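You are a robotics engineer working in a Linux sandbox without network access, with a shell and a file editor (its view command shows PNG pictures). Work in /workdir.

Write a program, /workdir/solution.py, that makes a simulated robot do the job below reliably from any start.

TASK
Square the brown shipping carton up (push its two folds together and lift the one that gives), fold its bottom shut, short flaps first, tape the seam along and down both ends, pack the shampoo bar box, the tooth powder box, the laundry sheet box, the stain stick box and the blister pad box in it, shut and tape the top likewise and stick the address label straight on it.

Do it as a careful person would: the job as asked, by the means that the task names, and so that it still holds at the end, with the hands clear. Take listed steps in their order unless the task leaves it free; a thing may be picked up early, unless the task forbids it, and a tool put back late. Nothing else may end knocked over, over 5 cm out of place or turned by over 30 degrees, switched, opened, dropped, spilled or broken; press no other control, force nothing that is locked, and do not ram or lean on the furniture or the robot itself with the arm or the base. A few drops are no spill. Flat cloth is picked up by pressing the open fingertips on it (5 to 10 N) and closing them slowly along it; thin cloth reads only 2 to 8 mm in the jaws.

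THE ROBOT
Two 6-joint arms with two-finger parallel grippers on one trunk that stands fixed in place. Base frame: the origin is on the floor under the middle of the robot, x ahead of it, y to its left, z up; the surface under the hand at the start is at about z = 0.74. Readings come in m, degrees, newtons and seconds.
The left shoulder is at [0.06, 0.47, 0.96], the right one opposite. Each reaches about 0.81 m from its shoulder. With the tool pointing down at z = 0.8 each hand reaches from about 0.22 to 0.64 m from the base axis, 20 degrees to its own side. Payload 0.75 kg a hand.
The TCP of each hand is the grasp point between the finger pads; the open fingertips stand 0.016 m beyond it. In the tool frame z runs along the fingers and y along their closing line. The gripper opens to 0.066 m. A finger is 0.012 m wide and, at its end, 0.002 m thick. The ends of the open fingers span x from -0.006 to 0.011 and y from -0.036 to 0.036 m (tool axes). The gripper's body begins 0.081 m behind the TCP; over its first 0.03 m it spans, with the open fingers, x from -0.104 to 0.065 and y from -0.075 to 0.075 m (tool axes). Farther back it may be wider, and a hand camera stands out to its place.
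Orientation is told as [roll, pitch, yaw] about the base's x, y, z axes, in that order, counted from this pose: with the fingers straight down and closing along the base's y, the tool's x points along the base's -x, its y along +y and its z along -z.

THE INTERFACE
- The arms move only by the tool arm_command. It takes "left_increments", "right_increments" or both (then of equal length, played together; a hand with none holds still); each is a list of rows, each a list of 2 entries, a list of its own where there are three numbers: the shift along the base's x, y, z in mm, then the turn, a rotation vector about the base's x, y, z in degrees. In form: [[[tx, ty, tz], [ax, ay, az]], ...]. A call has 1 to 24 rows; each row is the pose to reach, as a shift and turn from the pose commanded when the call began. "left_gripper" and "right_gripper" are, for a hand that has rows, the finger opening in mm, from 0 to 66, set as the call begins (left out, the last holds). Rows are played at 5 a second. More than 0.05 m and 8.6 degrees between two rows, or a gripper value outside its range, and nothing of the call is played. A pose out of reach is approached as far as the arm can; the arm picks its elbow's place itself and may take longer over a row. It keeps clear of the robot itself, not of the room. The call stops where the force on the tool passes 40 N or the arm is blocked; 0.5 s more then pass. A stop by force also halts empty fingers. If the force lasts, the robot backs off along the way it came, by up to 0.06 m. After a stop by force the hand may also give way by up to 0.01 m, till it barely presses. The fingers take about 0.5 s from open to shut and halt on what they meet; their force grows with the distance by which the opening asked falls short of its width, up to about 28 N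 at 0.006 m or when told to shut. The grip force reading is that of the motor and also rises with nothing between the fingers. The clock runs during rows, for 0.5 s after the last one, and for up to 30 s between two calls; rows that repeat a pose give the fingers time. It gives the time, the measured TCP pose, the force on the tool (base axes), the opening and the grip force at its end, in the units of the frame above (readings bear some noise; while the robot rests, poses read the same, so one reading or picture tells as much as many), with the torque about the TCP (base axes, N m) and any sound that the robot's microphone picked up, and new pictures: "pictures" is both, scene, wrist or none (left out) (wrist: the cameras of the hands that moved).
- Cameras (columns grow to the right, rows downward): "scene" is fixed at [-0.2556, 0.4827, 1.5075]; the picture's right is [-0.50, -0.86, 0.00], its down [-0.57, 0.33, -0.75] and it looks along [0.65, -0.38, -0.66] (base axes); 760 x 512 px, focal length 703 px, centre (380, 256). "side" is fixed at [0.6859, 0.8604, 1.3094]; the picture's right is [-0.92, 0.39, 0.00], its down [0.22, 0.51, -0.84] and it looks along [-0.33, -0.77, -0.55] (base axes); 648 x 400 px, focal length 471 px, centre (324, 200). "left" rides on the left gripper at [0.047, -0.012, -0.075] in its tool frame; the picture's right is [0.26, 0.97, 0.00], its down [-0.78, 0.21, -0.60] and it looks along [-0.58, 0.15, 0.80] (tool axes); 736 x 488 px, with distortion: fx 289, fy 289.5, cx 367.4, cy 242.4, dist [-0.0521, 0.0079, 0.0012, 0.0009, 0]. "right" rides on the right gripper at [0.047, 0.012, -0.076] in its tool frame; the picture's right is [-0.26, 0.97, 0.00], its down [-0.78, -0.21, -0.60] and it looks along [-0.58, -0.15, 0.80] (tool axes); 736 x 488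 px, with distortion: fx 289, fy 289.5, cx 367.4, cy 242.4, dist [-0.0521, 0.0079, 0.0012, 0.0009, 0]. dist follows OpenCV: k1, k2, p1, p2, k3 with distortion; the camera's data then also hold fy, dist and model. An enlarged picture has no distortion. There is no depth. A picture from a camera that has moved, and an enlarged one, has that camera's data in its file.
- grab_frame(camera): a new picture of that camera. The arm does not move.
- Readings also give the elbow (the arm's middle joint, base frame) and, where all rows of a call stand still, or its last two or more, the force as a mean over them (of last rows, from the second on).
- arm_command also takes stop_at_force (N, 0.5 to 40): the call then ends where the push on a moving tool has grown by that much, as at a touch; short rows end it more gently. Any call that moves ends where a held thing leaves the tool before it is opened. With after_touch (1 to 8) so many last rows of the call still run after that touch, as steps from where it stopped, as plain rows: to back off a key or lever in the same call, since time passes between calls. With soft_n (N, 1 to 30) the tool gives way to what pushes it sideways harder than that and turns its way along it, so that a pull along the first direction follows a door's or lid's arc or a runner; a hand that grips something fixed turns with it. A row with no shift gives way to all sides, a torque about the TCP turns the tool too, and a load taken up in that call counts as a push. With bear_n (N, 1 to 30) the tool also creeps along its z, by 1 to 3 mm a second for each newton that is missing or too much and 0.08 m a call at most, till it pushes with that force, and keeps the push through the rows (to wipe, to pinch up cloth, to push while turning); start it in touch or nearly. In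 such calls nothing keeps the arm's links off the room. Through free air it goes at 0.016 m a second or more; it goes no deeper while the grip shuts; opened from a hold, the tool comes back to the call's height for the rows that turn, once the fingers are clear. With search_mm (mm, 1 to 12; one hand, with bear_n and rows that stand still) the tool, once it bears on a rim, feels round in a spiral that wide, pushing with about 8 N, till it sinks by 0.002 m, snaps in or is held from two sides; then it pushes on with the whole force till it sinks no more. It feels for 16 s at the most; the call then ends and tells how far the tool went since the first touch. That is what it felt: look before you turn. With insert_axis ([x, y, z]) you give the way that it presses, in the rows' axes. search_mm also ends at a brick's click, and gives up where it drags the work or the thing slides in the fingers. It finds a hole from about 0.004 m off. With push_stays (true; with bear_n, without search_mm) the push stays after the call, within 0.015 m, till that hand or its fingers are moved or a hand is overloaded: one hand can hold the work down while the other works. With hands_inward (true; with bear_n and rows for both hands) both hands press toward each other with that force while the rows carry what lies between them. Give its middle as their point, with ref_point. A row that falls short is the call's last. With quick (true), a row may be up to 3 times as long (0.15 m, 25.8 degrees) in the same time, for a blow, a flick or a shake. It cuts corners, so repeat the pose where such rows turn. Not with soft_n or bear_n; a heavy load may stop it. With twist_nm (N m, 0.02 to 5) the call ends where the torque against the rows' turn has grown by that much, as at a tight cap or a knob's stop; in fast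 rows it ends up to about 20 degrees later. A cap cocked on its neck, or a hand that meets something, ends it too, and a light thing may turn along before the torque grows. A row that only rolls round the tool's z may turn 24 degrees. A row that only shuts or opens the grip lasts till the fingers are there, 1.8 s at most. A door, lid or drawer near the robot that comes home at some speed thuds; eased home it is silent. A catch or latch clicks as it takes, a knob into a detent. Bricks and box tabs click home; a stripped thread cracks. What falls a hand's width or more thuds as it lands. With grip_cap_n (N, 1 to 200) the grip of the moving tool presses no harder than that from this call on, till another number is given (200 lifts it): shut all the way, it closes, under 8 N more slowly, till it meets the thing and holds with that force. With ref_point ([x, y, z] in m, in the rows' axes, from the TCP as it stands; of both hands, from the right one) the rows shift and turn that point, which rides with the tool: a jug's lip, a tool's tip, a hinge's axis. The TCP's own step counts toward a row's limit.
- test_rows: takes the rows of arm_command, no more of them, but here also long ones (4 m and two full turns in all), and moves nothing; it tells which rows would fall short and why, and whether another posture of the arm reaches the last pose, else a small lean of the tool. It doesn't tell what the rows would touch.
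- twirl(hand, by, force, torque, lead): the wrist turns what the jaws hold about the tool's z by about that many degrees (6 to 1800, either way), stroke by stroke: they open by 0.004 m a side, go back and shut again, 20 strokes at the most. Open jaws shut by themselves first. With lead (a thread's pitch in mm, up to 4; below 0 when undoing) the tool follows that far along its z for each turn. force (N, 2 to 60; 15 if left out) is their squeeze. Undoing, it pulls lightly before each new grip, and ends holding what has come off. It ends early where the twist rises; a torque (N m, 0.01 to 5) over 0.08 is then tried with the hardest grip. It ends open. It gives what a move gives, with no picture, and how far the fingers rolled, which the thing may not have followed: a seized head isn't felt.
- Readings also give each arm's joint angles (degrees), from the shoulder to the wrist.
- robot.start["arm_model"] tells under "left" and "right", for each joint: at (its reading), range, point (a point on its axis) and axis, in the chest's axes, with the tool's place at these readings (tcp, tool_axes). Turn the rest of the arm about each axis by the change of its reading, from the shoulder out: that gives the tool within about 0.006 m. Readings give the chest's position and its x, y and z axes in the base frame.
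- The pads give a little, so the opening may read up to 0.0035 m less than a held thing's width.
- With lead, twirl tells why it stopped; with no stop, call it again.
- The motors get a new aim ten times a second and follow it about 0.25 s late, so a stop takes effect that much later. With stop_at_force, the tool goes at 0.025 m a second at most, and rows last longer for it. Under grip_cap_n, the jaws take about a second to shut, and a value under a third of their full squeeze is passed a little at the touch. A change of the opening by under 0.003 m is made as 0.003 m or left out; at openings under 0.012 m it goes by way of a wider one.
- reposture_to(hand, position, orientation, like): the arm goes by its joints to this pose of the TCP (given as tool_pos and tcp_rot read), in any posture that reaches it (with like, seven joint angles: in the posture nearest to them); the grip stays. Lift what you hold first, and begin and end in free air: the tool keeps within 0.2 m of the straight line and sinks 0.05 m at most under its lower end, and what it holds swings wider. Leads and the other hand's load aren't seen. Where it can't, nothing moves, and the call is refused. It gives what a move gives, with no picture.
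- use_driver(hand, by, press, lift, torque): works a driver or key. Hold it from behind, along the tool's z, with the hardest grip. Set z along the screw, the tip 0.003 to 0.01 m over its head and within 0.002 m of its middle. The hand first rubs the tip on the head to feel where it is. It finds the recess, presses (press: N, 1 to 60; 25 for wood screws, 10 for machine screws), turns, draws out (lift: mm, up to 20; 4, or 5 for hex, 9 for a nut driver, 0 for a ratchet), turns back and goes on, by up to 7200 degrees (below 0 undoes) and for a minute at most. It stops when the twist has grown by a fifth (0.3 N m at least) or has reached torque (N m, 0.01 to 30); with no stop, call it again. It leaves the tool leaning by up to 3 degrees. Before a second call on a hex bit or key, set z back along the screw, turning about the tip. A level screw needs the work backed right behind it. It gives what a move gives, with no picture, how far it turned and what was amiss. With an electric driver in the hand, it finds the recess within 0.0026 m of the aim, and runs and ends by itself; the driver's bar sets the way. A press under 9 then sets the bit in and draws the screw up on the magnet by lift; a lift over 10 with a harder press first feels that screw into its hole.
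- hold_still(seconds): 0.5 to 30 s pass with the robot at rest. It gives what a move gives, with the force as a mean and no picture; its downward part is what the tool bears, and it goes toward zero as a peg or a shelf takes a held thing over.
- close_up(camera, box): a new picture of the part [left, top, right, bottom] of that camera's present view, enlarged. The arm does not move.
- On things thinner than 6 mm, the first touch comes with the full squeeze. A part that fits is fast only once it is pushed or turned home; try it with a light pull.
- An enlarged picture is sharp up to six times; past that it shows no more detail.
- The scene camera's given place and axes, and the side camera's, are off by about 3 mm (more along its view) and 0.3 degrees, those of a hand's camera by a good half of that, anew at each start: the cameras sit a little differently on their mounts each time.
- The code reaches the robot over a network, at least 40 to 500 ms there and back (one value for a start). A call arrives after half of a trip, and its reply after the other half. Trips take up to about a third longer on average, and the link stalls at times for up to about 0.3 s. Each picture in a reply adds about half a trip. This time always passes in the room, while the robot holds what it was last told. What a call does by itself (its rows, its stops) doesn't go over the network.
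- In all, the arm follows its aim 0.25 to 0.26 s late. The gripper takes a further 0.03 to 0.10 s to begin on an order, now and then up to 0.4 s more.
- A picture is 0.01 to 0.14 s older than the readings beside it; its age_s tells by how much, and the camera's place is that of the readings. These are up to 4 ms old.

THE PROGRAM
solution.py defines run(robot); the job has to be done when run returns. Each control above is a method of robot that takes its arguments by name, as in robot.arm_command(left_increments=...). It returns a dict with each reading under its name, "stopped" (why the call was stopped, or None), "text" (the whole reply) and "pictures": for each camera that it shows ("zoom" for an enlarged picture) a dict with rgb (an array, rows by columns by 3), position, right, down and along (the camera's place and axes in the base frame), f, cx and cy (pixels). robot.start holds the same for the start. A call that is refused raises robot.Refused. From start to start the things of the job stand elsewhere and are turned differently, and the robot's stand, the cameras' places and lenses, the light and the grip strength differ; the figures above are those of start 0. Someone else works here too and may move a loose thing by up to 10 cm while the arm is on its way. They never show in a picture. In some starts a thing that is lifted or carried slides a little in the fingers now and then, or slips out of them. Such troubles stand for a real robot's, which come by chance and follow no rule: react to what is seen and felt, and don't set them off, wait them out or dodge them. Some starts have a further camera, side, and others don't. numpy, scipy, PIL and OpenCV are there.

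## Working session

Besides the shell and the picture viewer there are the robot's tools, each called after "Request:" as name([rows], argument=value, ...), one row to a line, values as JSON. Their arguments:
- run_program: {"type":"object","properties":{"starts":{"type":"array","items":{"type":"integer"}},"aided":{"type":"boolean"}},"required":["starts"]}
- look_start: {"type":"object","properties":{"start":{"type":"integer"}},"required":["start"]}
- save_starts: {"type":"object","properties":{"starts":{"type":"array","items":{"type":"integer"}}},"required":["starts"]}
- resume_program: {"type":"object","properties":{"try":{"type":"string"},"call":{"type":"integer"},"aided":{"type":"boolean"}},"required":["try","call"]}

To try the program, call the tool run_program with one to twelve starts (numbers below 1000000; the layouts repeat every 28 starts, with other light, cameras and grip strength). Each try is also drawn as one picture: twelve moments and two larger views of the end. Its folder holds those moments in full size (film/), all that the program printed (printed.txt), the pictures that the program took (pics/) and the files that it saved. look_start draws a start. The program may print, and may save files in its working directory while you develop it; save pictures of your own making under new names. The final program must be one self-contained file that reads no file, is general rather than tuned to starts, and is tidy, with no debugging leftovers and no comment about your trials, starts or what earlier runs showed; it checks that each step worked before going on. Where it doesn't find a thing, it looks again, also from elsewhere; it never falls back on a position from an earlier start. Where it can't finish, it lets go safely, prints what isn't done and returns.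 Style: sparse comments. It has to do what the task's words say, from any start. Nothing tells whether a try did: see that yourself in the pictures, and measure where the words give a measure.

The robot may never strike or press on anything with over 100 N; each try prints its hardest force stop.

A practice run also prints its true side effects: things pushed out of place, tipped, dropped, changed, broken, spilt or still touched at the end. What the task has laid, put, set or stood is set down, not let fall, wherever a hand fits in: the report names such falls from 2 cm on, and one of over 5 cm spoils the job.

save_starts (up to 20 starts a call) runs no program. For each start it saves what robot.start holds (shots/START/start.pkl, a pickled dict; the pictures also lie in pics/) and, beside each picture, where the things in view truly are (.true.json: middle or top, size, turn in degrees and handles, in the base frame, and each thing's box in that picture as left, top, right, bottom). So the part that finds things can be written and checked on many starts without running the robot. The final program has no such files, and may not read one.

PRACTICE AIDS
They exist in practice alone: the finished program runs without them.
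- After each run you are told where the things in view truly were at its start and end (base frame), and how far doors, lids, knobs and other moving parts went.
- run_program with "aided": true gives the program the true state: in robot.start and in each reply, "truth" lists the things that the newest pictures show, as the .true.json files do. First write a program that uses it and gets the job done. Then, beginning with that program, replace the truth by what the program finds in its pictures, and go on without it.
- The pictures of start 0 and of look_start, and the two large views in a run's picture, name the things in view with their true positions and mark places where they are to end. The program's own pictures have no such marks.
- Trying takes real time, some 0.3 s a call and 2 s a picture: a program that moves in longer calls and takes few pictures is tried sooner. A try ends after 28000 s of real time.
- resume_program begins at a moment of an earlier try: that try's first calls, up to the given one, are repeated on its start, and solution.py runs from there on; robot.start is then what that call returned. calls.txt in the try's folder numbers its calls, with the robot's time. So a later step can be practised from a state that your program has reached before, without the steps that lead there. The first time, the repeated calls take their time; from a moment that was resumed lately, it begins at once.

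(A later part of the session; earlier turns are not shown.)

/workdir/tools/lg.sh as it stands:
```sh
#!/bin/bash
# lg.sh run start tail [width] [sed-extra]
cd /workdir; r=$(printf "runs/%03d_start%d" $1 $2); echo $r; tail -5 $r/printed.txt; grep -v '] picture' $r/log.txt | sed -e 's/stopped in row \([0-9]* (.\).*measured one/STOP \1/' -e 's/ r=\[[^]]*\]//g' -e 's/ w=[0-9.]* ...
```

Request:
run_program(starts=[22,5,9,26,23,2], aided=true)

```text
start 22: the program ran to its end; ended at 41 s after 26 calls; force stops 0; side effects: none; picture: runs/020_start22/film.png
truly, at the start (base frame, m): brown shipping carton middle [0.402, 0.041, 0.742], turned -86.0 degrees; shampoo bar box middle [0.338, 0.303, 0.757], turned 49.0 degrees; brown shipping carton inside top [0.358, 0.038, 0.828], turned -86.0 degrees; tooth powder box middle [0.333, 0.446, 0.758], turned 85.0 degrees; laundry sheet box middle [0.433, 0.28, 0.755], turned -88.0 degrees; stain stick box middle [0.668, 0.173, 0.756], turned 108.0 degrees; blister pad box middle [0.568, 0.31, 0.753], turned -175.0 degrees; address label middle [0.563, -0.48, 0.815], turned -90.0 degrees; brown shipping carton back bottom flap middle [0.319, -0.134, 0.752], turned to 0.0 degrees (shut 90.0, open 0.0); brown shipping carton front bottom flap middle [0.309, 0.035, 0.742], turned to 0.0 degrees (shut 90.0, open 0.0); brown shipping carton right bottom flap middle [0.326, -0.169, 0.745], turned to -0.0 degrees (shut 90.0, open 0.0); brown shipping carton left bottom flap middle [0.31, 0.07, 0.749], turned to 0.0 degrees (shut 90.0, open 0.0); brown shipping carton back wall middle [0.413, -0.128, 0.752], turned to 178.0 degrees (shut 90.0, open 0.0); brown shipping carton left wall middle [0.4,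 0.076, 0.749], turned to 2.0 degrees (shut 90.0, open 0.0); brown shipping carton right wall middle [0.415, -0.164, 0.745], turned to 2.0 degrees (shut 90.0, open 0.0); brown shipping carton left top flap middle [0.49, 0.082, 0.749], turned to 0.0 degrees (shut 90.0, open 0.0)
truly, at the end (base frame, m): brown shipping carton middle [0.394, 0.076, 0.742], turned -88.0 degrees; shampoo bar box middle [0.338, 0.303, 0.757], turned 49.0 degrees; brown shipping carton inside top [0.349, 0.074, 0.828], turned -88.0 degrees; tooth powder box middle [0.333, 0.446, 0.758], turned 85.0 degrees; laundry sheet box middle [0.433, 0.28, 0.755], turned -88.0 degrees; stain stick box middle [0.668, 0.173, 0.756], turned 108.0 degrees; blister pad box middle [0.568, 0.31, 0.753], turned -175.0 degrees; address label middle [0.563, -0.48, 0.815], turned -90.0 degrees; brown shipping carton back wall middle [0.401, -0.084, 0.801], turned to 161.1 degrees (shut 90.0, open 0.0); brown shipping carton right wall middle [0.402, -0.125, 0.769], turned to 18.9 degrees (shut 90.0, open 0.0); brown shipping carton back top flap middle [0.494, -0.08, 0.801], turned to 0.0 degrees (shut 90.0, open 0.0); brown shipping carton left wall middle [0.392, 0.116, 0.773], turned to 18.9 degrees (shut 90.0, open 0.0); brown shipping carton right top flap middle [0.492, -0.121, 0.77], turned to 0.4 degrees (shut 90.0, open 0.0); brown shipping carton back bottom flap middle [0.307, -0.088, 0.801], turned to 0.0 degrees (shut 90.0, open 0.0); brown shipping carton right bottom flap middle [0.312, -0.128, 0.77], turned to 0.4 degrees (shut 90.0, open 0.0); brown shipping carton left top flap middle [0.482, 0.12, 0.773], turned to 0.2 degrees (shut 90.0, open 0.0)
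truly, parts that move: brown shipping carton back bottom flap turns from 90 (shut) to 0 (open) degrees: 0 at the start, 0 to 0 on the way, 0 at the end; brown shipping carton front bottom flap turns from 90 (shut) to 0 (open) degrees: 0 at the start, 0 to 0 on the way, 0 at the end; brown shipping carton right bottom flap turns from 90 (shut) to 0 (open) degrees: -0 at the start, -0 to 0.4 on the way, 0.4 at the end; brown shipping carton left bottom flap turns from 90 (shut) to 0 (open) degrees: 0 at the start, 0 to 0 on the way, 0 at the end; brown shipping carton back wall turns from 90 (shut) to 0 (open) degrees: 178 at the start, 98.3 to 178 on the way, 161.1 at the end; brown shipping carton left wall turns from 90 (shut) to 0 (open) degrees: 2 at the start, 2 to 81.7 on the way, 18.9 at the end; brown shipping carton right wall turns from 90 (shut) to 0 (open) degrees: 2 at the start, 2 to 81.7 on the way, 18.9 at the end; brown shipping carton left top flap turns from 90 (shut) to 0 (open) degrees: 0 at the start, 0 to 0.2 on the way, 0.2 at the end

start 5: the program crashed; ended at 19 s after 13 calls; force stops 0; side effects: wj carton right is still touched; wj carton back is still touched; wj carton left is still touched; picture: runs/020_start5/film.png
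truly, at the start (base frame, m): brown shipping carton middle [0.361, 0.037, 0.742], turned -93.0 degrees; shampoo bar box middle [0.392, 0.432, 0.757], turned -22.0 degrees; brown shipping carton inside top [0.316, 0.04, 0.828], turned -93.0 degrees; tooth powder box middle [0.272, 0.453, 0.758], turned 14.0 degrees; laundry sheet box middle [0.365, 0.311, 0.755], turned 123.0 degrees; stain stick box middle [0.636, 0.083, 0.756], turned 31.0 degrees; blister pad box middle [0.552, 0.203, 0.753], turned -8.0 degrees; address label middle [0.627, -0.489, 0.815], turned -102.0 degrees; brown shipping carton left wall middle [0.363, 0.072, 0.749], turned to 2.0 degrees (shut 90.0, open 0.0); brown shipping carton left top flap middle [0.452, 0.067, 0.749], turned to 0.0 degrees (shut 90.0, open 0.0); brown shipping carton left bottom flap middle [0.273, 0.077, 0.749], turned to 0.0 degrees (shut 90.0, open 0.0); brown shipping carton back bottom flap middle [0.257, -0.127, 0.752], turned to 0.0 degrees (shut 90.0, open 0.0); brown shipping carton back wall middle [0.351, -0.132, 0.752], turned to 178.0 degrees (shut 90.0, open 0.0); brown shipping carton front top flap middle [0.454, 0.032, 0.742], turned to 0.0 degrees (shut 90.0, open 0.0); brown shipping carton front bottom flap middle [0.267, 0.043, 0.742], turned to 0.0 degrees (shut 90.0, open 0.0); brown shipping carton back top flap middle [0.444, -0.138, 0.752], turned to 0.0 degrees (shut 90.0, open 0.0)
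truly, at the end (base frame, m): brown shipping carton middle [0.362, 0.037, 0.758], turned -93.0 degrees; shampoo bar box middle [0.392, 0.432, 0.757], turned -22.0 degrees; brown shipping carton inside top [0.318, 0.051, 0.844], turned -93.0 degrees; tooth powder box middle [0.272, 0.453, 0.758], turned 14.0 degrees; laundry sheet box middle [0.365, 0.311, 0.755], turned 123.0 degrees; stain stick box middle [0.636, 0.083, 0.756], turned 31.0 degrees; blister pad box middle [0.552, 0.203, 0.753], turned -8.0 degrees; address label middle [0.627, -0.489, 0.815], turned -102.0 degrees; brown shipping carton right wall middle [0.351, -0.166, 0.788], turned to 2.0 degrees (shut 90.0, open 0.0); brown shipping carton left wall middle [0.364, 0.073, 0.76], turned to 2.0 degrees (shut 90.0, open 0.0); brown shipping carton back wall middle [0.353, -0.13, 0.79], turned to 178.0 degrees (shut 90.0, open 0.0); brown shipping carton right top flap middle [0.441, -0.17, 0.788], turned to -0.0 degrees (shut 90.0, open 0.0); red tape gun middle [0.405, -0.326, 0.769], turned 11.0 degrees; brown shipping carton right bottom flap middle [0.262, -0.161, 0.788], turned to 0.0 degrees (shut 90.0, open 0.0); brown shipping carton left top flap middle [0.454, 0.068, 0.76], turned to 0.0 degrees (shut 90.0, open 0.0); brown shipping carton left bottom flap middle [0.274, 0.078, 0.76], turned to 0.0 degrees (shut 90.0, open 0.0)
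truly, parts that move: brown shipping carton left wall turns from 90 (shut) to 0 (open) degrees: 2 at the start, 2 to 2 on the way, 2 at the end; brown shipping carton left top flap turns from 90 (shut) to 0 (open) degrees: 0 at the start, 0 to 0 on the way, 0 at the end; brown shipping carton left bottom flap turns from 90 (shut) to 0 (open) degrees: 0 at the start, 0 to 0 on the way, 0 at the end; brown shipping carton back bottom flap turns from 90 (shut) to 0 (open) degrees: 0 at the start, 0 to 0 on the way, 0 at the end; brown shipping carton back wall turns from 90 (shut) to 0 (open) degrees: 178 at the start, 178 to 178 on the way, 178 at the end; brown shipping carton front top flap turns from 90 (shut) to 0 (open) degrees: 0 at the start, 0 to 0 on the way, 0 at the end; brown shipping carton front bottom flap turns from 90 (shut) to 0 (open) degrees: 0 at the start, 0 to 0 on the way, -0 at the end; brown shipping carton back top flap turns from 90 (shut) to 0 (open) degrees: 0 at the start, 0 to 0 on the way, 0 at the end
Traceback (most recent call last):
  File "solution.py", line 748, in run
    d.square(F,{22:128,5:140,9:134,26:146}[n])
    ~~~~~~~~^^^^^^^^^^^^^^^^^^^^^^^^^^^^^^^^^^
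  File "solution.py", line 532, in square
    raise Trouble("the carton did not open")
<run_path>.Trouble: the carton did not open

start 9: the program ran to its end; ended at 39 s after 26 calls; force stops 0; side effects: none; picture: runs/020_start9/film.png
truly, at the start (base frame, m): brown shipping carton middle [0.447, 0.091, 0.742], turned -94.0 degrees; shampoo bar box middle [0.374, 0.376, 0.757], turned -178.0 degrees; brown shipping carton inside top [0.402, 0.095, 0.828], turned -94.0 degrees; tooth powder box middle [0.51, 0.356, 0.758], turned -23.0 degrees; laundry sheet box middle [0.598, 0.466, 0.755], turned 5.0 degrees; stain stick box middle [0.545, 0.561, 0.756], turned -170.0 degrees; blister pad box middle [0.732, 0.308, 0.753], turned -6.0 degrees; address label middle [0.538, -0.456, 0.815], turned -97.0 degrees; brown shipping carton back bottom flap middle [0.34, -0.071, 0.752], turned to 0.0 degrees (shut 90.0, open 0.0); brown shipping carton right bottom flap middle [0.341, -0.106, 0.745], turned to -0.0 degrees (shut 90.0, open 0.0); brown shipping carton front bottom flap middle [0.353, 0.098, 0.742], turned to 0.0 degrees (shut 90.0, open 0.0); brown shipping carton back wall middle [0.434, -0.078, 0.752], turned to 178.0 degrees (shut 90.0, open 0.0); brown shipping carton left bottom flap middle [0.36, 0.133, 0.749], turned to 0.0 degrees (shut 90.0, open 0.0); brown shipping carton left wall middle [0.449, 0.126, 0.749], turned to 2.0 degrees (shut 90.0, open 0.0); brown shipping carton back top flap middle [0.527, -0.085, 0.752], turned to 0.0 degrees (shut 90.0, open 0.0); brown shipping carton front top flap middle [0.54, 0.084, 0.742], turned to 0.0 degrees (shut 90.0, open 0.0)
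truly, at the end (base frame, m): brown shipping carton middle [0.443, 0.058, 0.742], turned -95.0 degrees; shampoo bar box middle [0.374, 0.376, 0.757], turned -178.0 degrees; brown shipping carton inside top [0.398, 0.062, 0.828], turned -95.0 degrees; tooth powder box middle [0.51, 0.356, 0.758], turned -23.0 degrees; laundry sheet box middle [0.598, 0.466, 0.755], turned 5.0 degrees; stain stick box middle [0.545, 0.561, 0.756], turned -170.0 degrees; blister pad box middle [0.732, 0.308, 0.753], turned -6.0 degrees; address label middle [0.538, -0.456, 0.815], turned -97.0 degrees; brown shipping carton back wall middle [0.43, -0.096, 0.816], turned to 155.6 degrees (shut 90.0, open 0.0); brown shipping carton back top flap middle [0.524, -0.104, 0.816], turned to 0.0 degrees (shut 90.0, open 0.0); brown shipping carton right wall middle [0.427, -0.14, 0.777], turned to 24.4 degrees (shut 90.0, open 0.0); brown shipping carton back bottom flap middle [0.337, -0.088, 0.816], turned to 0.1 degrees (shut 90.0, open 0.0); brown shipping carton right bottom flap middle [0.337, -0.132, 0.777], turned to 0.0 degrees (shut 90.0, open 0.0); brown shipping carton left wall middle [0.446, 0.101, 0.781], turned to 24.4 degrees (shut 90.0, open 0.0); brown shipping carton left top flap middle [0.536, 0.094, 0.781], turned to 0.0 degrees (shut 90.0, open 0.0); brown shipping carton left bottom flap middle [0.357, 0.109, 0.781], turned to 0.0 degrees (shut 90.0, open 0.0)
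truly, parts that move: brown shipping carton back bottom flap turns from 90 (shut) to 0 (open) degrees: 0 at the start, 0 to 0.1 on the way, 0.1 at the end; brown shipping carton right bottom flap turns from 90 (shut) to 0 (open) degrees: -0 at the start, -0 to -0 on the way, 0 at the end; brown shipping carton front bottom flap turns from 90 (shut) to 0 (open) degrees: 0 at the start, 0 to 1.1 on the way, 1.1 at the end; brown shipping carton back wall turns from 90 (shut) to 0 (open) degrees: 178 at the start, 97.7 to 178 on the way, 155.6 at the end; brown shipping carton left bottom flap turns from 90 (shut) to 0 (open) degrees: 0 at the start, 0 to 0 on the way, 0 at the end; brown shipping carton left wall turns from 90 (shut) to 0 (open) degrees: 2 at the start, 2 to 82.3 on the way, 24.4 at the end; brown shipping carton back top flap turns from 90 (shut) to 0 (open) degrees: 0 at the start, 0 to 0 on the way, 0 at the end; brown shipping carton front top flap turns from 90 (shut) to 0 (open) degrees: 0 at the start, 0 to 0.3 on the way, 0.3 at the end

start 26: the program crashed; ended at 19 s after 11 calls; force stops 0; side effects: none; picture: runs/020_start26/film.png
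truly, at the start (base frame, m): brown shipping carton middle [0.423, 0.145, 0.742], turned -96.0 degrees; shampoo bar box middle [0.499, 0.537, 0.757], turned -27.0 degrees; brown shipping carton inside top [0.379, 0.15, 0.828], turned -96.0 degrees; tooth powder box middle [0.386, 0.497, 0.758], turned 83.0 degrees; laundry sheet box middle [0.302, 0.346, 0.755], turned -26.0 degrees; stain stick box middle [0.45, 0.38, 0.756], turned -91.0 degrees; blister pad box middle [0.564, 0.408, 0.753], turned 50.0 degrees; address label middle [0.647, -0.303, 0.815], turned -75.0 degrees; brown shipping carton back bottom flap middle [0.312, -0.014, 0.752], turned to 0.0 degrees (shut 90.0, open 0.0); brown shipping carton right bottom flap middle [0.313, -0.049, 0.745], turned to -0.0 degrees (shut 90.0, open 0.0); brown shipping carton back wall middle [0.406, -0.024, 0.752], turned to 178.0 degrees (shut 90.0, open 0.0); brown shipping carton front bottom flap middle [0.33, 0.155, 0.742], turned to 0.0 degrees (shut 90.0, open 0.0); brown shipping carton left bottom flap middle [0.337, 0.189, 0.749], turned to 0.0 degrees (shut 90.0, open 0.0); brown shipping carton left wall middle [0.427, 0.18, 0.749], turned to 2.0 degrees (shut 90.0, open 0.0); brown shipping carton back top flap middle [0.499, -0.033, 0.752], turned to 0.0 degrees (shut 90.0, open 0.0); brown shipping carton front top flap middle [0.516, 0.136, 0.742], turned to 0.0 degrees (shut 90.0, open 0.0)
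truly, at the end (base frame, m): brown shipping carton middle [0.417, 0.121, 0.742], turned -95.0 degrees; shampoo bar box middle [0.499, 0.537, 0.757], turned -27.0 degrees; brown shipping carton inside top [0.373, 0.125, 0.828], turned -95.0 degrees; tooth powder box middle [0.386, 0.497, 0.758], turned 83.0 degrees; laundry sheet box middle [0.302, 0.346, 0.755], turned -26.0 degrees; stain stick box middle [0.45, 0.38, 0.756], turned -91.0 degrees; blister pad box middle [0.564, 0.408, 0.753], turned 50.0 degrees; address label middle [0.647, -0.303, 0.815], turned -75.0 degrees; brown shipping carton left wall middle [0.42, 0.156, 0.749], turned to 2.0 degrees (shut 90.0, open 0.0); brown shipping carton back wall middle [0.402, -0.049, 0.752], turned to 178.0 degrees (shut 90.0, open 0.0); brown shipping carton left bottom flap middle [0.331, 0.164, 0.749], turned to 0.0 degrees (shut 90.0, open 0.0); brown shipping carton right bottom flap middle [0.309, -0.075, 0.745], turned to -0.0 degrees (shut 90.0, open 0.0); brown shipping carton left top flap middle [0.51, 0.147, 0.749], turned to 0.0 degrees (shut 90.0, open 0.0); brown shipping carton back bottom flap middle [0.308, -0.04, 0.752], turned to 0.0 degrees (shut 90.0, open 0.0); red tape gun middle [0.387, -0.241, 0.769], turned 5.0 degrees; brown shipping carton back top flap middle [0.495, -0.057, 0.752], turned to 0.0 degrees (shut 90.0, open 0.0)
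truly, parts that move: brown shipping carton back bottom flap turns from 90 (shut) to 0 (open) degrees: 0 at the start, 0 to 0 on the way, 0 at the end; brown shipping carton right bottom flap turns from 90 (shut) to 0 (open) degrees: -0 at the start, -0 to -0 on the way, -0 at the end; brown shipping carton back wall turns from 90 (shut) to 0 (open) degrees: 178 at the start, 178 to 178 on the way, 178 at the end; brown shipping carton front bottom flap turns from 90 (shut) to 0 (open) degrees: 0 at the start, 0 to 0 on the way, 0 at the end; brown shipping carton left bottom flap turns from 90 (shut) to 0 (open) degrees: 0 at the start, 0 to 0 on the way, 0 at the end; brown shipping carton left wall turns from 90 (shut) to 0 (open) degrees: 2 at the start, 2 to 2 on the way, 2 at the end; brown shipping carton back top flap turns from 90 (shut) to 0 (open) degrees: 0 at the start, 0 to 0 on the way, 0 at the end; brown shipping carton front top flap turns from 90 (shut) to 0 (open) degrees: 0 at the start, 0 to 0 on the way, 0 at the end
Traceback (most recent call last):
  File "solution.py", line 748, in run
    d.square(F,{22:128,5:140,9:134,26:146}[n])
    ~~~~~~~~^^^^^^^^^^^^^^^^^^^^^^^^^^^^^^^^^^
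  File "solution.py", line 532, in square
    raise Trouble("the carton did not open")
<run_path>.Trouble: the carton did not open

start 23: the program crashed; ended at 13 s after 9 calls; force stops 0; side effects: wj carton left is still touched; wj gun is still touched; picture: runs/020_start23/film.png
truly, at the start (base frame, m): brown shipping carton middle [0.492, 0.143, 0.742], turned -91.0 degrees; shampoo bar box middle [0.3, 0.195, 0.757], turned -110.0 degrees; brown shipping carton inside top [0.448, 0.144, 0.828], turned -91.0 degrees; tooth powder box middle [0.34, 0.46, 0.758], turned -67.0 degrees; laundry sheet box middle [0.441, 0.515, 0.755], turned 105.0 degrees; stain stick box middle [0.641, 0.31, 0.756], turned 14.0 degrees; blister pad box middle [0.385, 0.315, 0.753], turned 166.0 degrees; address label middle [0.431, -0.468, 0.815], turned -82.0 degrees; label feeder middle [0.457, -0.464, 0.777], turned -82.0 degrees; brown shipping carton left bottom flap middle [0.403, 0.18, 0.749], turned to 0.0 degrees (shut 90.0, open 0.0); brown shipping carton left wall middle [0.493, 0.178, 0.749], turned to 2.0 degrees (shut 90.0, open 0.0); red tape gun middle [0.44, -0.284, 0.769], turned -3.0 degrees; brown shipping carton front bottom flap middle [0.398, 0.145, 0.742], turned to 0.0 degrees (shut 90.0, open 0.0); brown shipping carton left top flap middle [0.583, 0.176, 0.749], turned to 0.0 degrees (shut 90.0, open 0.0); brown shipping carton front top flap middle [0.586, 0.141, 0.742], turned to 0.0 degrees (shut 90.0, open 0.0)
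truly, at the end (base frame, m): brown shipping carton middle [0.494, 0.142, 0.742], turned -91.0 degrees; shampoo bar box middle [0.3, 0.195, 0.757], turned -110.0 degrees; brown shipping carton inside top [0.449, 0.143, 0.828], turned -91.0 degrees; tooth powder box middle [0.34, 0.46, 0.758], turned -67.0 degrees; laundry sheet box middle [0.441, 0.515, 0.755], turned 105.0 degrees; stain stick box middle [0.641, 0.31, 0.756], turned 14.0 degrees; blister pad box middle [0.385, 0.315, 0.753], turned 166.0 degrees; address label middle [0.431, -0.468, 0.815], turned -82.0 degrees; brown shipping carton left wall middle [0.495, 0.177, 0.749], turned to 2.0 degrees (shut 90.0, open 0.0); brown shipping carton left bottom flap middle [0.405, 0.179, 0.749], turned to 0.0 degrees (shut 90.0, open 0.0); red tape gun middle [0.443, -0.282, 0.951], turned -3.0 degrees; brown shipping carton left top flap middle [0.585, 0.175, 0.749], turned to 0.0 degrees (shut 90.0, open 0.0); brown shipping carton front bottom flap middle [0.4, 0.144, 0.742], turned to 0.0 degrees (shut 90.0, open 0.0); brown shipping carton front top flap middle [0.588, 0.14, 0.742], turned to 0.0 degrees (shut 90.0, open 0.0); brown shipping carton back wall middle [0.49, -0.028, 0.752], turned to 178.0 degrees (shut 90.0, open 0.0); label feeder middle [0.457, -0.464, 0.777], turned -82.0 degrees
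truly, parts that move: brown shipping carton left bottom flap turns from 90 (shut) to 0 (open) degrees: 0 at the start, 0 to 0 on the way, 0 at the end; brown shipping carton left wall turns from 90 (shut) to 0 (open) degrees: 2 at the start, 2 to 2 on the way, 2 at the end; brown shipping carton front bottom flap turns from 90 (shut) to 0 (open) degrees: 0 at the start, 0 to 0 on the way, 0 at the end; brown shipping carton left top flap turns from 90 (shut) to 0 (open) degrees: 0 at the start, 0 to 0 on the way, 0 at the end; brown shipping carton front top flap turns from 90 (shut) to 0 (open) degrees: 0 at the start, 0 to 0 on the way, 0 at the end; brown shipping carton back wall turns from 90 (shut) to 0 (open) degrees: 178 at the start, 178 to 178 on the way, 178 at the end; brown shipping carton right bottom flap turns from 90 (shut) to 0 (open) degrees: -0 at the start, -0 to -0 on the way, -0 at the end
Traceback (most recent call last):
  File "solution.py", line 747, in run
    if n in(23,2): return taping(d,F,{23:(18,45),2:(40,70)}[n])
                          ~~~~~~^^^^^^^^^^^^^^^^^^^^^^^^^^^^^^^
  File "solution.py", line 736, in taping
    d.reposture(Rt,T(0,0.08,p)); d.move(right=T(0,0.02,p)); d.snap('right')
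    ~~~~~~~~~~~^^^^^^^^^^^^^^^^
  File "solution.py", line 627, in reposture
    super().reposture(arm, *a, **k); s.show('reposture', [arm.name])
    ~~~~~~~~~~~~~~~~~^^^^^^^^^^^^^^
  File "solution.py", line 362, in reposture
    self.take(self.robot.reposture_to(hand=arm.name, position=sent.p.tolist(), orientation=to_rpy(sent.R).tolist(), like=np.insert(q, 2, 0).tolist()))
              ~~~~~~~~~~~~~~~~~~~~~~~^^^^^^^^^^^^^^^^^^^^^^^^^^^^^^^^^^^^^^^^^^^^^^^^^^^^^^^^^^^^^^^^^^^^^^^^^^^^^^^^^^^^^^^^^^^^^^^^^^^^^^^^^^^^^^^^
  File "solution.py", line 603, in f
    r = getattr(s.r, name)(**k); s.n += 1; s.note(r)
Refused: it found no way there; nothing moved

start 2: the program crashed; ended at 14 s after 9 calls; force stops 0; side effects: wj carton left is still touched; wj gun is still touched; picture: runs/020_start2/film.png
truly, at the start (base frame, m): brown shipping carton middle [0.353, 0.094, 0.742], turned -91.0 degrees; shampoo bar box middle [0.271, 0.509, 0.757], turned 117.0 degrees; brown shipping carton inside top [0.308, 0.095, 0.828], turned -91.0 degrees; tooth powder box middle [0.446, 0.499, 0.758], turned -16.0 degrees; laundry sheet box middle [0.392, 0.304, 0.755], turned -120.0 degrees; stain stick box middle [0.576, 0.132, 0.756], turned -32.0 degrees; blister pad box middle [0.544, 0.397, 0.753], turned -84.0 degrees; address label middle [0.475, -0.442, 0.815], turned -114.0 degrees; brown shipping carton back bottom flap middle [0.256, -0.073, 0.752], turned to 0.0 degrees (shut 90.0, open 0.0); brown shipping carton front bottom flap middle [0.259, 0.096, 0.742], turned to 0.0 degrees (shut 90.0, open 0.0); brown shipping carton back wall middle [0.349, -0.075, 0.752], turned to 178.0 degrees (shut 90.0, open 0.0); brown shipping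 carton left bottom flap middle [0.264, 0.131, 0.749], turned to 0.0 degrees (shut 90.0, open 0.0); brown shipping carton left wall middle [0.354, 0.13, 0.749], turned to 2.0 degrees (shut 90.0, open 0.0); brown shipping carton back top flap middle [0.443, -0.077, 0.752], turned to 0.0 degrees (shut 90.0, open 0.0); brown shipping carton front top flap middle [0.447, 0.092, 0.742], turned to 0.0 degrees (shut 90.0, open 0.0); brown shipping carton left top flap middle [0.444, 0.128, 0.749], turned to 0.0 degrees (shut 90.0, open 0.0)
truly, at the end (base frame, m): brown shipping carton middle [0.356, 0.092, 0.742], turned -91.0 degrees; shampoo bar box middle [0.271, 0.509, 0.757], turned 117.0 degrees; brown shipping carton inside top [0.311, 0.093, 0.828], turned -91.0 degrees; tooth powder box middle [0.446, 0.499, 0.758], turned -16.0 degrees; laundry sheet box middle [0.392, 0.304, 0.755], turned -120.0 degrees; stain stick box middle [0.576, 0.132, 0.756], turned -32.0 degrees; blister pad box middle [0.544, 0.397, 0.753], turned -84.0 degrees; address label middle [0.475, -0.442, 0.815], turned -114.0 degrees; brown shipping carton left wall middle [0.356, 0.127, 0.748], turned to 2.0 degrees (shut 90.0, open 0.0); brown shipping carton left bottom flap middle [0.266, 0.128, 0.748], turned to 0.0 degrees (shut 90.0, open 0.0); red tape gun middle [0.409, -0.262, 0.948], turned 10.0 degrees; brown shipping carton left top flap middle [0.446, 0.125, 0.748], turned to 0.0 degrees (shut 90.0, open 0.0); brown shipping carton front bottom flap middle [0.262, 0.093, 0.742], turned to 0.0 degrees (shut 90.0, open 0.0); brown shipping carton front top flap middle [0.449, 0.09, 0.742], turned to 0.0 degrees (shut 90.0, open 0.0); brown shipping carton back wall middle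 [0.352, -0.078, 0.752], turned to 178.0 degrees (shut 90.0, open 0.0); brown shipping carton back bottom flap middle [0.259, -0.076, 0.752], turned to 0.0 degrees (shut 90.0, open 0.0)
truly, parts that move: brown shipping carton back bottom flap turns from 90 (shut) to 0 (open) degrees: 0 at the start, 0 to 0 on the way, 0 at the end; brown shipping carton front bottom flap turns from 90 (shut) to 0 (open) degrees: 0 at the start, 0 to 0 on the way, 0 at the end; brown shipping carton back wall turns from 90 (shut) to 0 (open) degrees: 178 at the start, 178 to 178 on the way, 178 at the end; brown shipping carton left bottom flap turns from 90 (shut) to 0 (open) degrees: 0 at the start, 0 to 0 on the way, 0 at the end; brown shipping carton left wall turns from 90 (shut) to 0 (open) degrees: 2 at the start, 2 to 2 on the way, 2 at the end; brown shipping carton back top flap turns from 90 (shut) to 0 (open) degrees: 0 at the start, 0 to 0 on the way, 0 at the end; brown shipping carton front top flap turns from 90 (shut) to 0 (open) degrees: 0 at the start, 0 to 0 on the way, 0 at the end; brown shipping carton left top flap turns from 90 (shut) to 0 (open) degrees: 0 at the start, 0 to 0 on the way, 0 at the end
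Traceback (most recent call last):
  File "solution.py", line 747, in run
    if n in(23,2): return taping(d,F,{23:(18,45),2:(40,70)}[n])
                          ~~~~~~^^^^^^^^^^^^^^^^^^^^^^^^^^^^^^^
  File "solution.py", line 736, in taping
    d.reposture(Rt,T(0,0.08,p)); d.move(right=T(0,0.02,p)); d.snap('right')
    ~~~~~~~~~~~^^^^^^^^^^^^^^^^
  File "solution.py", line 627, in reposture
    super().reposture(arm, *a, **k); s.show('reposture', [arm.name])
    ~~~~~~~~~~~~~~~~~^^^^^^^^^^^^^^
  File "solution.py", line 362, in reposture
    self.take(self.robot.reposture_to(hand=arm.name, position=sent.p.tolist(), orientation=to_rpy(sent.R).tolist(), like=np.insert(q, 2, 0).tolist()))
              ~~~~~~~~~~~~~~~~~~~~~~~^^^^^^^^^^^^^^^^^^^^^^^^^^^^^^^^^^^^^^^^^^^^^^^^^^^^^^^^^^^^^^^^^^^^^^^^^^^^^^^^^^^^^^^^^^^^^^^^^^^^^^^^^^^^^^^^
  File "solution.py", line 603, in f
    r = getattr(s.r, name)(**k); s.n += 1; s.note(r)
Refused: it found no way there; nothing moved
```

```bash
cd /workdir; for s in 22 5 9 26; do echo == $s; tools/lg.sh 020 $s 40 330; done
```

```text
== 22
runs/016_start22
== 5
runs/016_start5
== 9
runs/016_start9
== 26
runs/016_start26tail: cannot open 'runs/016_start22/printed.txt' for reading: No such file or directory
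grep: runs/016_start22/log.txt: No such file or directory
tail: cannot open 'runs/016_start5/printed.txt' for reading: No such file or directory
grep: runs/016_start5/log.txt: No such file or directory
tail: cannot open 'runs/016_start9/printed.txt' for reading: No such file or directory
grep: runs/016_start9/log.txt: No such file or directory
tail: cannot open 'runs/016_start26/printed.txt' for reading: No such file or directory
grep: runs/016_start26/log.txt: No such file or directory
```

View /workdir/runs/020_start22/film.png

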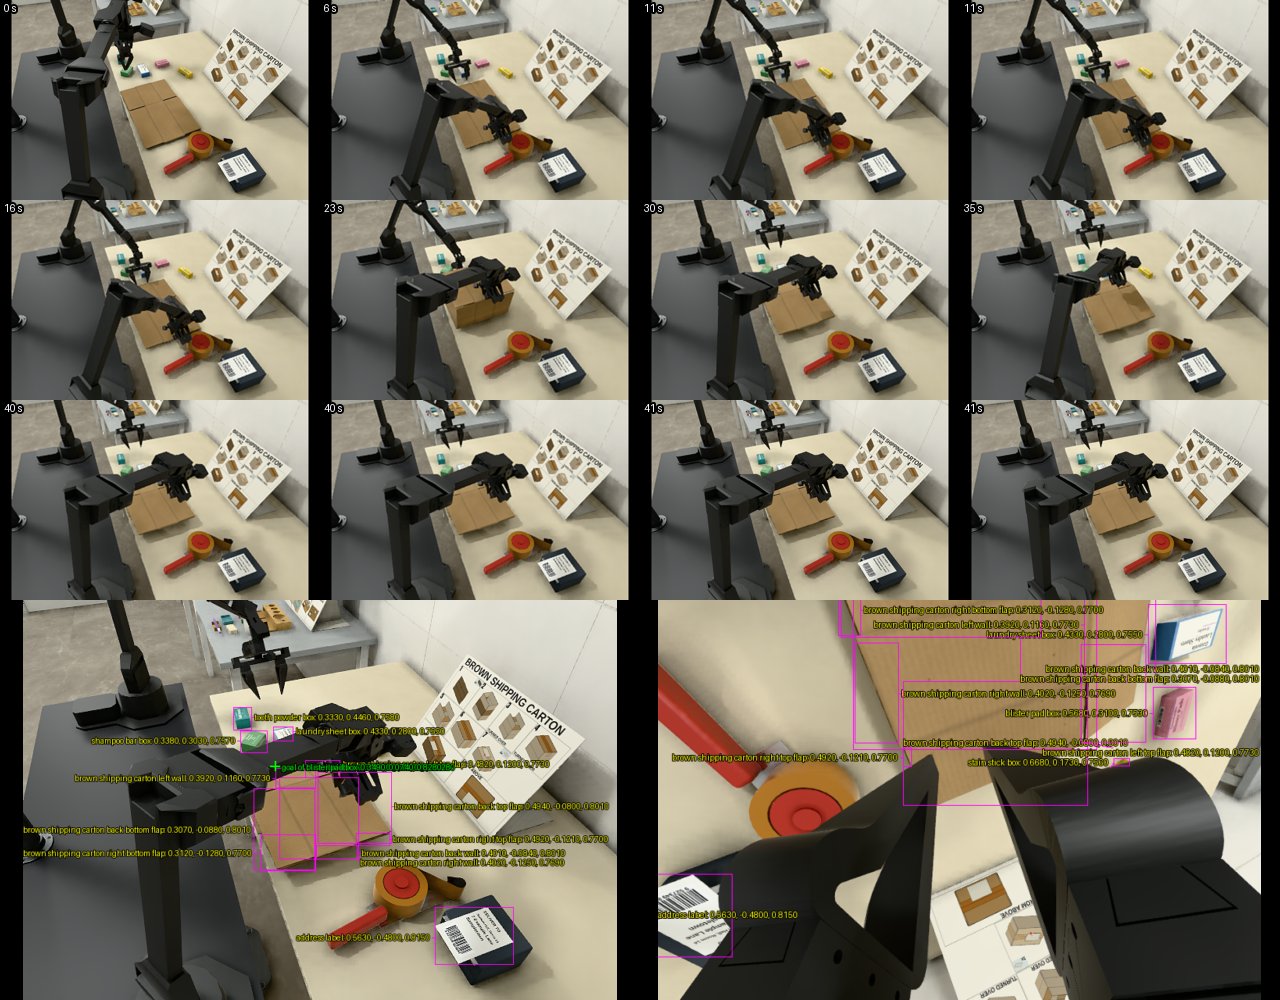

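```bash
cd /workdir; cat tools/lg.sh tools/st.sh; for s in 22 5 9 26; do echo == $s; tools/lg.sh 20 $s 40 300; done
```

```text
#!/bin/bash
# lg.sh run start tail [width] [sed-extra]
cd /workdir; r=$(printf "runs/%03d_start%d" $1 $2); echo $r; tail -5 $r/printed.txt; grep -v '] picture' $r/log.txt | sed -e 's/stopped in row \([0-9]* (.\).*measured one/STOP \1/' -e 's/ r=\[[^]]*\]//g' -e 's/ w=[0-9.]* q=\[[^]]*\]//g' -e 's/ rt=[0-9]*//' -e 's/  */ /g' -e "${5:-s/xxx//}" | tail -${3:-30} | cut -c1-${4:-220}
#!/bin/bash
# st.sh run start tail : only tags and carton state
cd /workdir; r=$(printf "runs/%03d_start%d" $1 $2); echo $r; tail -5 $r/printed.txt; grep -v '] picture' $r/log.txt | sed -e 's/stopped in row \([0-9]* (.\).*measured one/STOP \1/' -e 's/ rt=[0-9]*//' -e 's/ | [lr] [^#]*//' -e 's/  */ /g' | tail -${3:-30} | cut -c1-${4:-160}
== 22
runs/020_start22
11:29:23 22
[1] t=3.9 | l [395 189 845] d=[0.2 0.1 -0.4] F=[1 -1 4] | r [426 -244 853] d=[0.7 1.2 2.4] F=[6 4 -2] # lw=2.0 C=[402 41 742]/-86/0
[2] t=5.6 | l [396 190 768] d=[1.5 0.9 -0.1] F=[-1 1 3] | r [426 -244 779] d=[0.8 1.0 1.1] F=[2 2 3] # lw=2.0 C=[402 41 742]/-86/0
[3] t=7.3 | l [395 189 757] d=[0.8 0.2 0.9] F=[-6 5 8] | r [425 -245 766] d=[0.2 0.1 -0.3] F=[-1 0 4] # lw=2.0 C=[402 41 744]/-86/1
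[4] t=8.4 | l [396 189 757] d=[1.2 0.3 3.8] F=[-9 9 17] | r [425 -245 763] d=[0.2 -0.0 0.0] F=[0 0 4] # lw=2.0 C=[402 41 746]/-86/2
[5] t=9.5 | r [425 -245 763] d=[0.3 -0.0 2.7] F=[-5 -3 10] # lw=2.0 C=[402 41 746]/-86/2
[6] t=10.7 | r [426 -245 763] d=[0.6 -0.0 5.5] F=[-10 -6 20] # lw=2.0 C=[402 41 746]/-86/2
touch [0.8, 2.5]
[7] t=12.0 | l [396 189 758] d=[1.6 0.3 0.0] F=[7 -4 -5] | r [425 -246 769] d=[0.4 -1.3 -0.7] F=[4 2 -6] # lw=2.0 C=[402 41 742]/-86/0
[8] t=12.9 | r [425 -244 770] d=[0.5 0.6 0.8] F=[6 4 -4] # lw=2.0 C=[402 41 742]/-86/0
[9] t=14.5 | l [395 177 757] d=[-0.3 0.6 -0.4] F=[-6 4 3] | r [426 -239 770] d=[1.8 0.2 0.9] F=[-6 -4 2] # lw=2.0 C=[402 42 742]/-86/0
[10] t=16.0 | l [395 177 756] d=[-0.6 0.7 -1.3] F=[-7 13 6] | r [426 -239 770] d=[1.1 -0.3 0.4] F=[-3 -10 1] # lw=2.2 C=[401 42 742]/-86/0
heights [3.5, 9.0]
[11] t=17.6 | l [394 178 755] d=[-1.0 1.1 -1.8] F=[-6 15 3] | r [427 -238 793] d=[2.4 -1.3 0.4] F=[1 -12 -6] # lw=10.5 C=[402 42 742]/-86/0
[12] t=19.1 | l [395 177 756] d=[-0.4 -0.0 -1.4] F=[3 8 6] | r [426 -229 825] d=[2.4 -1.8 0.9] F=[0 -10 -4] # lw=21.8 C=[402 41 742]/-86/0
shrunk 10.5
[13] t=20.9 | l [398 142 756] d=[0.6 3.7 -1.2] F=[-6 11 5] | r [423 -226 885] d=[-0.4 2.7 1.0] F=[0 -3 -2] # lw=45.9 C=[405 5 743]/-86/0
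[14] t=23.2 | l [399 135 756] d=[1.2 1.3 -0.2] F=[2 4 9] | r [418 -148 931] d=[-0.4 2.4 0.7] F=[-6 -7 1] # lw=80.3 C=[405 -3 744]/-86/1
angle 78.8
[15] t=24.4 | r [418 -148 933] d=[-1.0 2.7 2.3] F=[-4 -6 -1] # lw=80.1 C=[404 -4 744]/-87/1
[16] t=25.5 | r [418 -146 931] d=[-1.0 3.8 3.8] F=[2 0 7] # lw=80.9 C=[405 -3 744]/-86/1
[17] t=27.1 | l [397 144 756] d=[-0.2 -1.7 0.3] F=[6 -5 -5] | r [417 -134 932] d=[-0.1 0.7 1.8] F=[-7 -7 -1] # lw=81.7 C=[404 6 744]/-86/1
[18] t=29.6 | l [391 251 947] d=[0.6 -0.8 -1.0] F=[1 0 -6] # lw=18.9 C=[394 76 742]/-88/0
[19] t=31.3 | r [410 -79 931] d=[-3.8 4.4 2.0] F=[-8 -7 -2] # lw=18.9 C=[394 76 742]/-88/0
[20] t=33.1 | r [407 -37 918] d=[-3.9 4.6 2.4] F=[-8 -8 -2] # lw=18.9 C=[394 76 742]/-88/0
[21] t=34.6 | r [406 -5 897] d=[-3.3 4.1 2.0] F=[-6 -9 1] # lw=18.9 C=[394 76 742]/-88/0
[22] t=37.4 | r [414 -96 943] d=[-0.5 1.3 1.6] F=[10 8 0] # lw=18.9 C=[394 76 742]/-88/0
[23] t=38.7 | r [417 -127 973] d=[-0.2 0.7 1.4] F=[8 7 -1] # lw=18.9 C=[394 76 742]/-88/0
[24] squared t=40.4 | r [421 -187 972] d=[0.6 0.3 0.3] F=[10 5 0] # lw=18.9 C=[394 76 742]/-88/0
== 5
runs/020_start5
    d.square(F,{22:128,5:140,9:134,26:146}[n])
    ~~~~~~~~^^^^^^^^^^^^^^^^^^^^^^^^^^^^^^^^^^
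  File "solution.py", line 532, in square
    raise Trouble("the carton did not open")
<run_path>.Trouble: the carton did not open
11:29:20 5
[1] t=3.7 | l [368 181 845] d=[-0.7 0.0 -1.1] F=[0 -2 4] | r [347 -252 850] d=[1.1 1.6 -0.3] F=[6 5 -3] # lw=2.0 C=[361 37 742]/-93/0
[2] t=5.3 | l [368 182 766] d=[-1.4 0.9 -1.6] F=[-1 2 4] | r [347 -253 778] d=[1.4 0.5 0.1] F=[1 1 3] # lw=2.0 C=[361 37 742]/-93/0
[3] t=6.2 | l [370 180 768] d=[0.6 -0.5 0.6] F=[0 0 -5] # lw=2.0 C=[361 37 742]/-93/0
[4] t=7.6 | l [370 180 756] d=[0.5 -0.8 0.7] F=[-4 3 5] | r [348 -253 766] d=[1.9 0.2 -0.2] F=[1 0 4] # lw=2.0 C=[361 37 744]/-93/1
[5] t=8.7 | l [370 180 756] d=[0.9 -0.8 3.6] F=[-8 8 12] | r [348 -253 763] d=[1.9 0.2 -0.4] F=[1 0 4] # lw=2.0 C=[361 37 746]/-93/2
[6] t=9.7 | r [348 -253 762] d=[2.3 0.5 2.2] F=[-3 -4 15] # lw=2.0 C=[361 37 746]/-93/2
[7] t=10.7 | r [348 -253 762] d=[2.5 0.5 5.2] F=[-9 -8 24] # lw=2.0 C=[361 37 746]/-93/2
touch [0.5, 2.1]
[8] t=12.0 | l [370 181 758] d=[1.1 -0.2 -0.2] F=[3 -2 -6] | r [346 -254 768] d=[0.7 -0.3 -1.1] F=[4 4 -6] # lw=2.0 C=[361 37 742]/-94/0
[9] t=13.0 | r [345 -252 769] d=[-0.5 1.4 0.5] F=[2 2 -6] # lw=2.0 C=[361 37 742]/-94/0
[10] t=14.4 | l [370 168 757] d=[1.9 -0.3 0.4] F=[-5 4 3] | r [346 -246 769] d=[0.1 0.9 0.5] F=[-6 -4 2] # lw=2.0 C=[361 37 742]/-94/0
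[11] t=15.9 | l [371 169 757] d=[2.6 0.1 -0.4] F=[0 10 5] | r [346 -246 769] d=[-0.0 1.7 0.5] F=[-5 -11 1] # lw=2.0 C=[361 37 742]/-93/0
heights [4.4, 9.1]
[12] t=17.3 | l [370 169 756] d=[2.1 0.5 -0.9] F=[-4 16 4] | r [347 -246 793] d=[0.8 -0.8 0.1] F=[0 -12 -7] # lw=2.0 C=[362 36 749]/-93/3
[13] t=18.8 | l [371 169 756] d=[2.7 0.3 -0.4] F=[4 8 5] | r [349 -242 823] d=[2.2 -5.6 -0.9] F=[-2 -12 -6] # lw=2.0 C=[362 37 758]/-93/8
shrunk 3.5
== 9
runs/020_start9
11:30:27 9
[1] t=3.7 | l [455 234 846] d=[0.1 0.5 0.6] F=[-7 4 2] | r [422 -199 850] d=[-1.4 1.5 0.0] F=[8 4 -2] # lw=2.0 C=[447 91 742]/-94/0
[2] t=5.3 | l [455 234 768] d=[-0.1 0.6 0.1] F=[0 0 3] | r [423 -200 778] d=[0.3 0.3 0.1] F=[-1 0 3] # lw=2.0 C=[447 91 742]/-94/0
[3] t=6.8 | l [456 234 758] d=[0.9 0.2 2.6] F=[-6 4 8] | r [423 -200 766] d=[0.0 0.3 -0.3] F=[0 0 3] # lw=2.0 C=[447 91 743]/-94/1
[4] t=7.9 | l [456 234 758] d=[1.4 0.4 5.5] F=[-11 6 14] | r [423 -200 763] d=[0.2 -0.0 -0.3] F=[-1 -1 4] # lw=2.0 C=[447 91 745]/-94/2
[5] t=8.9 | r [424 -200 762] d=[0.3 -0.3 1.8] F=[-5 -3 10] # lw=2.0 C=[447 91 746]/-94/2
[6] t=10.0 | r [425 -199 762] d=[2.0 0.8 4.6] F=[-5 -4 14] # lw=2.0 C=[447 92 746]/-94/2
touch [2.2, 1.5]
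[7] t=11.3 | l [455 235 760] d=[-0.2 1.2 0.4] F=[8 -3 -5] | r [424 -201 768] d=[0.8 -1.3 -0.5] F=[5 3 -5] # lw=2.0 C=[447 92 742]/-94/0
[8] t=12.1 | r [424 -200 768] d=[0.4 0.4 0.0] F=[7 5 -5] # lw=2.0 C=[447 92 742]/-94/0
[9] t=13.6 | l [456 226 758] d=[1.8 5.1 -0.2] F=[-5 4 5] | r [425 -194 769] d=[1.1 0.4 0.3] F=[-6 -3 2] # lw=2.0 C=[448 93 742]/-94/0
[10] t=15.1 | l [455 224 758] d=[1.4 2.7 -0.7] F=[-2 10 4] | r [424 -193 768] d=[0.4 1.0 0.1] F=[-2 -9 1] # lw=2.0 C=[447 94 743]/-94/0
heights [4.1, 8.7]
[11] t=16.5 | l [455 224 757] d=[0.8 2.6 -1.5] F=[-3 13 2] | r [423 -193 792] d=[-0.7 -0.9 -0.3] F=[-2 -12 -6] # lw=10.1 C=[447 92 743]/-94/0
[12] t=18.0 | l [455 224 757] d=[1.2 2.2 -1.3] F=[-4 10 4] | r [426 -184 824] d=[1.3 -1.0 1.1] F=[1 -9 -4] # lw=21.7 C=[447 92 742]/-94/0
shrunk 9.8
[13] t=19.7 | l [454 191 758] d=[3.0 5.3 -0.8] F=[-5 8 4] | r [424 -180 883] d=[-0.7 1.5 0.3] F=[0 -3 -4] # lw=45.5 C=[445 58 743]/-94/0
[14] t=21.8 | l [449 136 757] d=[2.0 2.1 -0.1] F=[5 2 7] | r [426 -148 931] d=[-0.7 2.3 1.7] F=[-7 -6 1] # lw=80.7 C=[440 2 744]/-94/1
angle 78.6
[15] t=22.8 | r [427 -148 931] d=[-0.5 2.7 1.9] F=[-2 -3 0] # lw=80.8 C=[440 2 744]/-94/1
[16] t=23.9 | r [427 -147 930] d=[-0.2 4.0 4.1] F=[3 0 12] # lw=81.4 C=[440 2 744]/-94/1
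[17] t=25.3 | l [448 146 758] d=[0.4 0.7 0.2] F=[6 -4 -7] | r [427 -133 932] d=[-0.9 1.7 2.3] F=[-6 -5 1] # lw=82.3 C=[440 12 743]/-94/1
[18] t=27.8 | l [456 253 950] d=[-0.6 0.7 0.0] F=[1 -1 -4] # lw=24.4 C=[443 58 742]/-95/0
[19] t=29.5 | r [428 -79 930] d=[-3.7 4.6 1.6] F=[-7 -6 -1] # fbf=1.1 lw=24.4 C=[443 58 742]/-95/0
[20] t=31.2 | r [432 -37 916] d=[-3.2 3.9 1.3] F=[-8 -8 -1] # fbf=1.1 lw=24.4 C=[443 58 742]/-95/0
[21] t=33.1 | r [434 9 886] d=[-4.6 4.5 3.3] F=[-8 -10 -1] # fbf=1.1 lw=24.4 C=[443 58 742]/-95/0
[22] t=36.0 | r [429 -95 944] d=[-1.4 1.8 0.6] F=[10 8 0] # fbf=1.1 lw=24.4 C=[443 58 742]/-95/0
[23] t=37.2 | r [429 -126 973] d=[0.1 1.2 -0.0] F=[8 7 -1] # fbf=1.1 lw=24.4 C=[443 58 742]/-95/0
[24] squared t=38.9 | r [424 -186 973] d=[0.6 1.1 -0.5] F=[8 5 0] # fbf=1.1 lw=24.4 C=[443 58 742]/-95/0
== 26
runs/020_start26
    d.square(F,{22:128,5:140,9:134,26:146}[n])
    ~~~~~~~~^^^^^^^^^^^^^^^^^^^^^^^^^^^^^^^^^^
  File "solution.py", line 532, in square
    raise Trouble("the carton did not open")
<run_path>.Trouble: the carton did not open
11:30:24 26
[1] t=3.7 | l [436 283 846] d=[0.6 -0.9 -0.0] F=[0 -1 3] | r [393 -150 849] d=[0.3 -1.3 -0.8] F=[8 6 -3] # lw=2.0 C=[423 145 742]/-96/0
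[2] t=5.7 | l [436 283 767] d=[0.1 -0.8 -0.5] F=[0 0 3] | r [394 -138 794] d=[1.3 10.6 15.8] F=[-9 -5 27] # lw=2.0 C=[423 145 742]/-96/0
[3] t=6.7 | r [395 -137 793] d=[2.4 11.6 14.8] F=[-6 2 35] # lw=2.0 C=[423 145 742]/-96/0
[4] t=8.3 | l [437 283 758] d=[0.9 -0.7 2.4] F=[-4 4 6] | r [395 -129 791] d=[2.2 19.8 24.4] F=[-7 3 36] # lw=2.0 C=[423 145 742]/-96/0
[5] t=9.5 | l [437 283 758] d=[1.3 -0.6 5.3] F=[-9 5 15] # lw=2.0 C=[423 145 742]/-96/0
touch [2.3, 29.7]
[6] t=11.5 | l [435 284 759] d=[-1.0 -0.1 -0.3] F=[6 -2 -6] | r [397 -153 792] d=[4.6 -4.1 -4.9] F=[5 6 -2] # lw=2.0 C=[423 145 742]/-96/0
[7] t=12.5 | r [388 -153 791] d=[-5.0 -4.4 -5.7] F=[7 5 -6] # lw=2.0 C=[423 145 742]/-96/0
[8] t=14.1 | l [436 273 759] d=[1.1 0.7 0.4] F=[-4 2 3] | r [389 -147 791] d=[-3.9 -4.0 -5.7] F=[-5 -5 2] # lw=2.0 C=[423 145 742]/-96/0
[9] t=15.7 | l [429 258 760] d=[-5.1 -13.8 1.0] F=[-5 3 3] | r [382 -133 793] d=[-11.8 9.7 -3.9] F=[-2 -2 -1] # lw=2.0 C=[420 130 742]/-96/0
heights [5.9, 4.8]
[10] t=17.3 | l [425 249 760] d=[-9.5 -22.6 1.1] F=[-2 2 2] | r [377 -124 819] d=[-16.4 16.5 -1.0] F=[1 1 -6] # lw=2.0 C=[417 121 742]/-95/0
[11] t=18.9 | l [426 251 760] d=[-8.6 -20.8 1.2] F=[0 0 2] | r [381 -120 849] d=[-13.4 11.8 -2.8] F=[1 1 -5] # lw=2.0 C=[417 121 742]/-95/0
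shrunk 20.6
```

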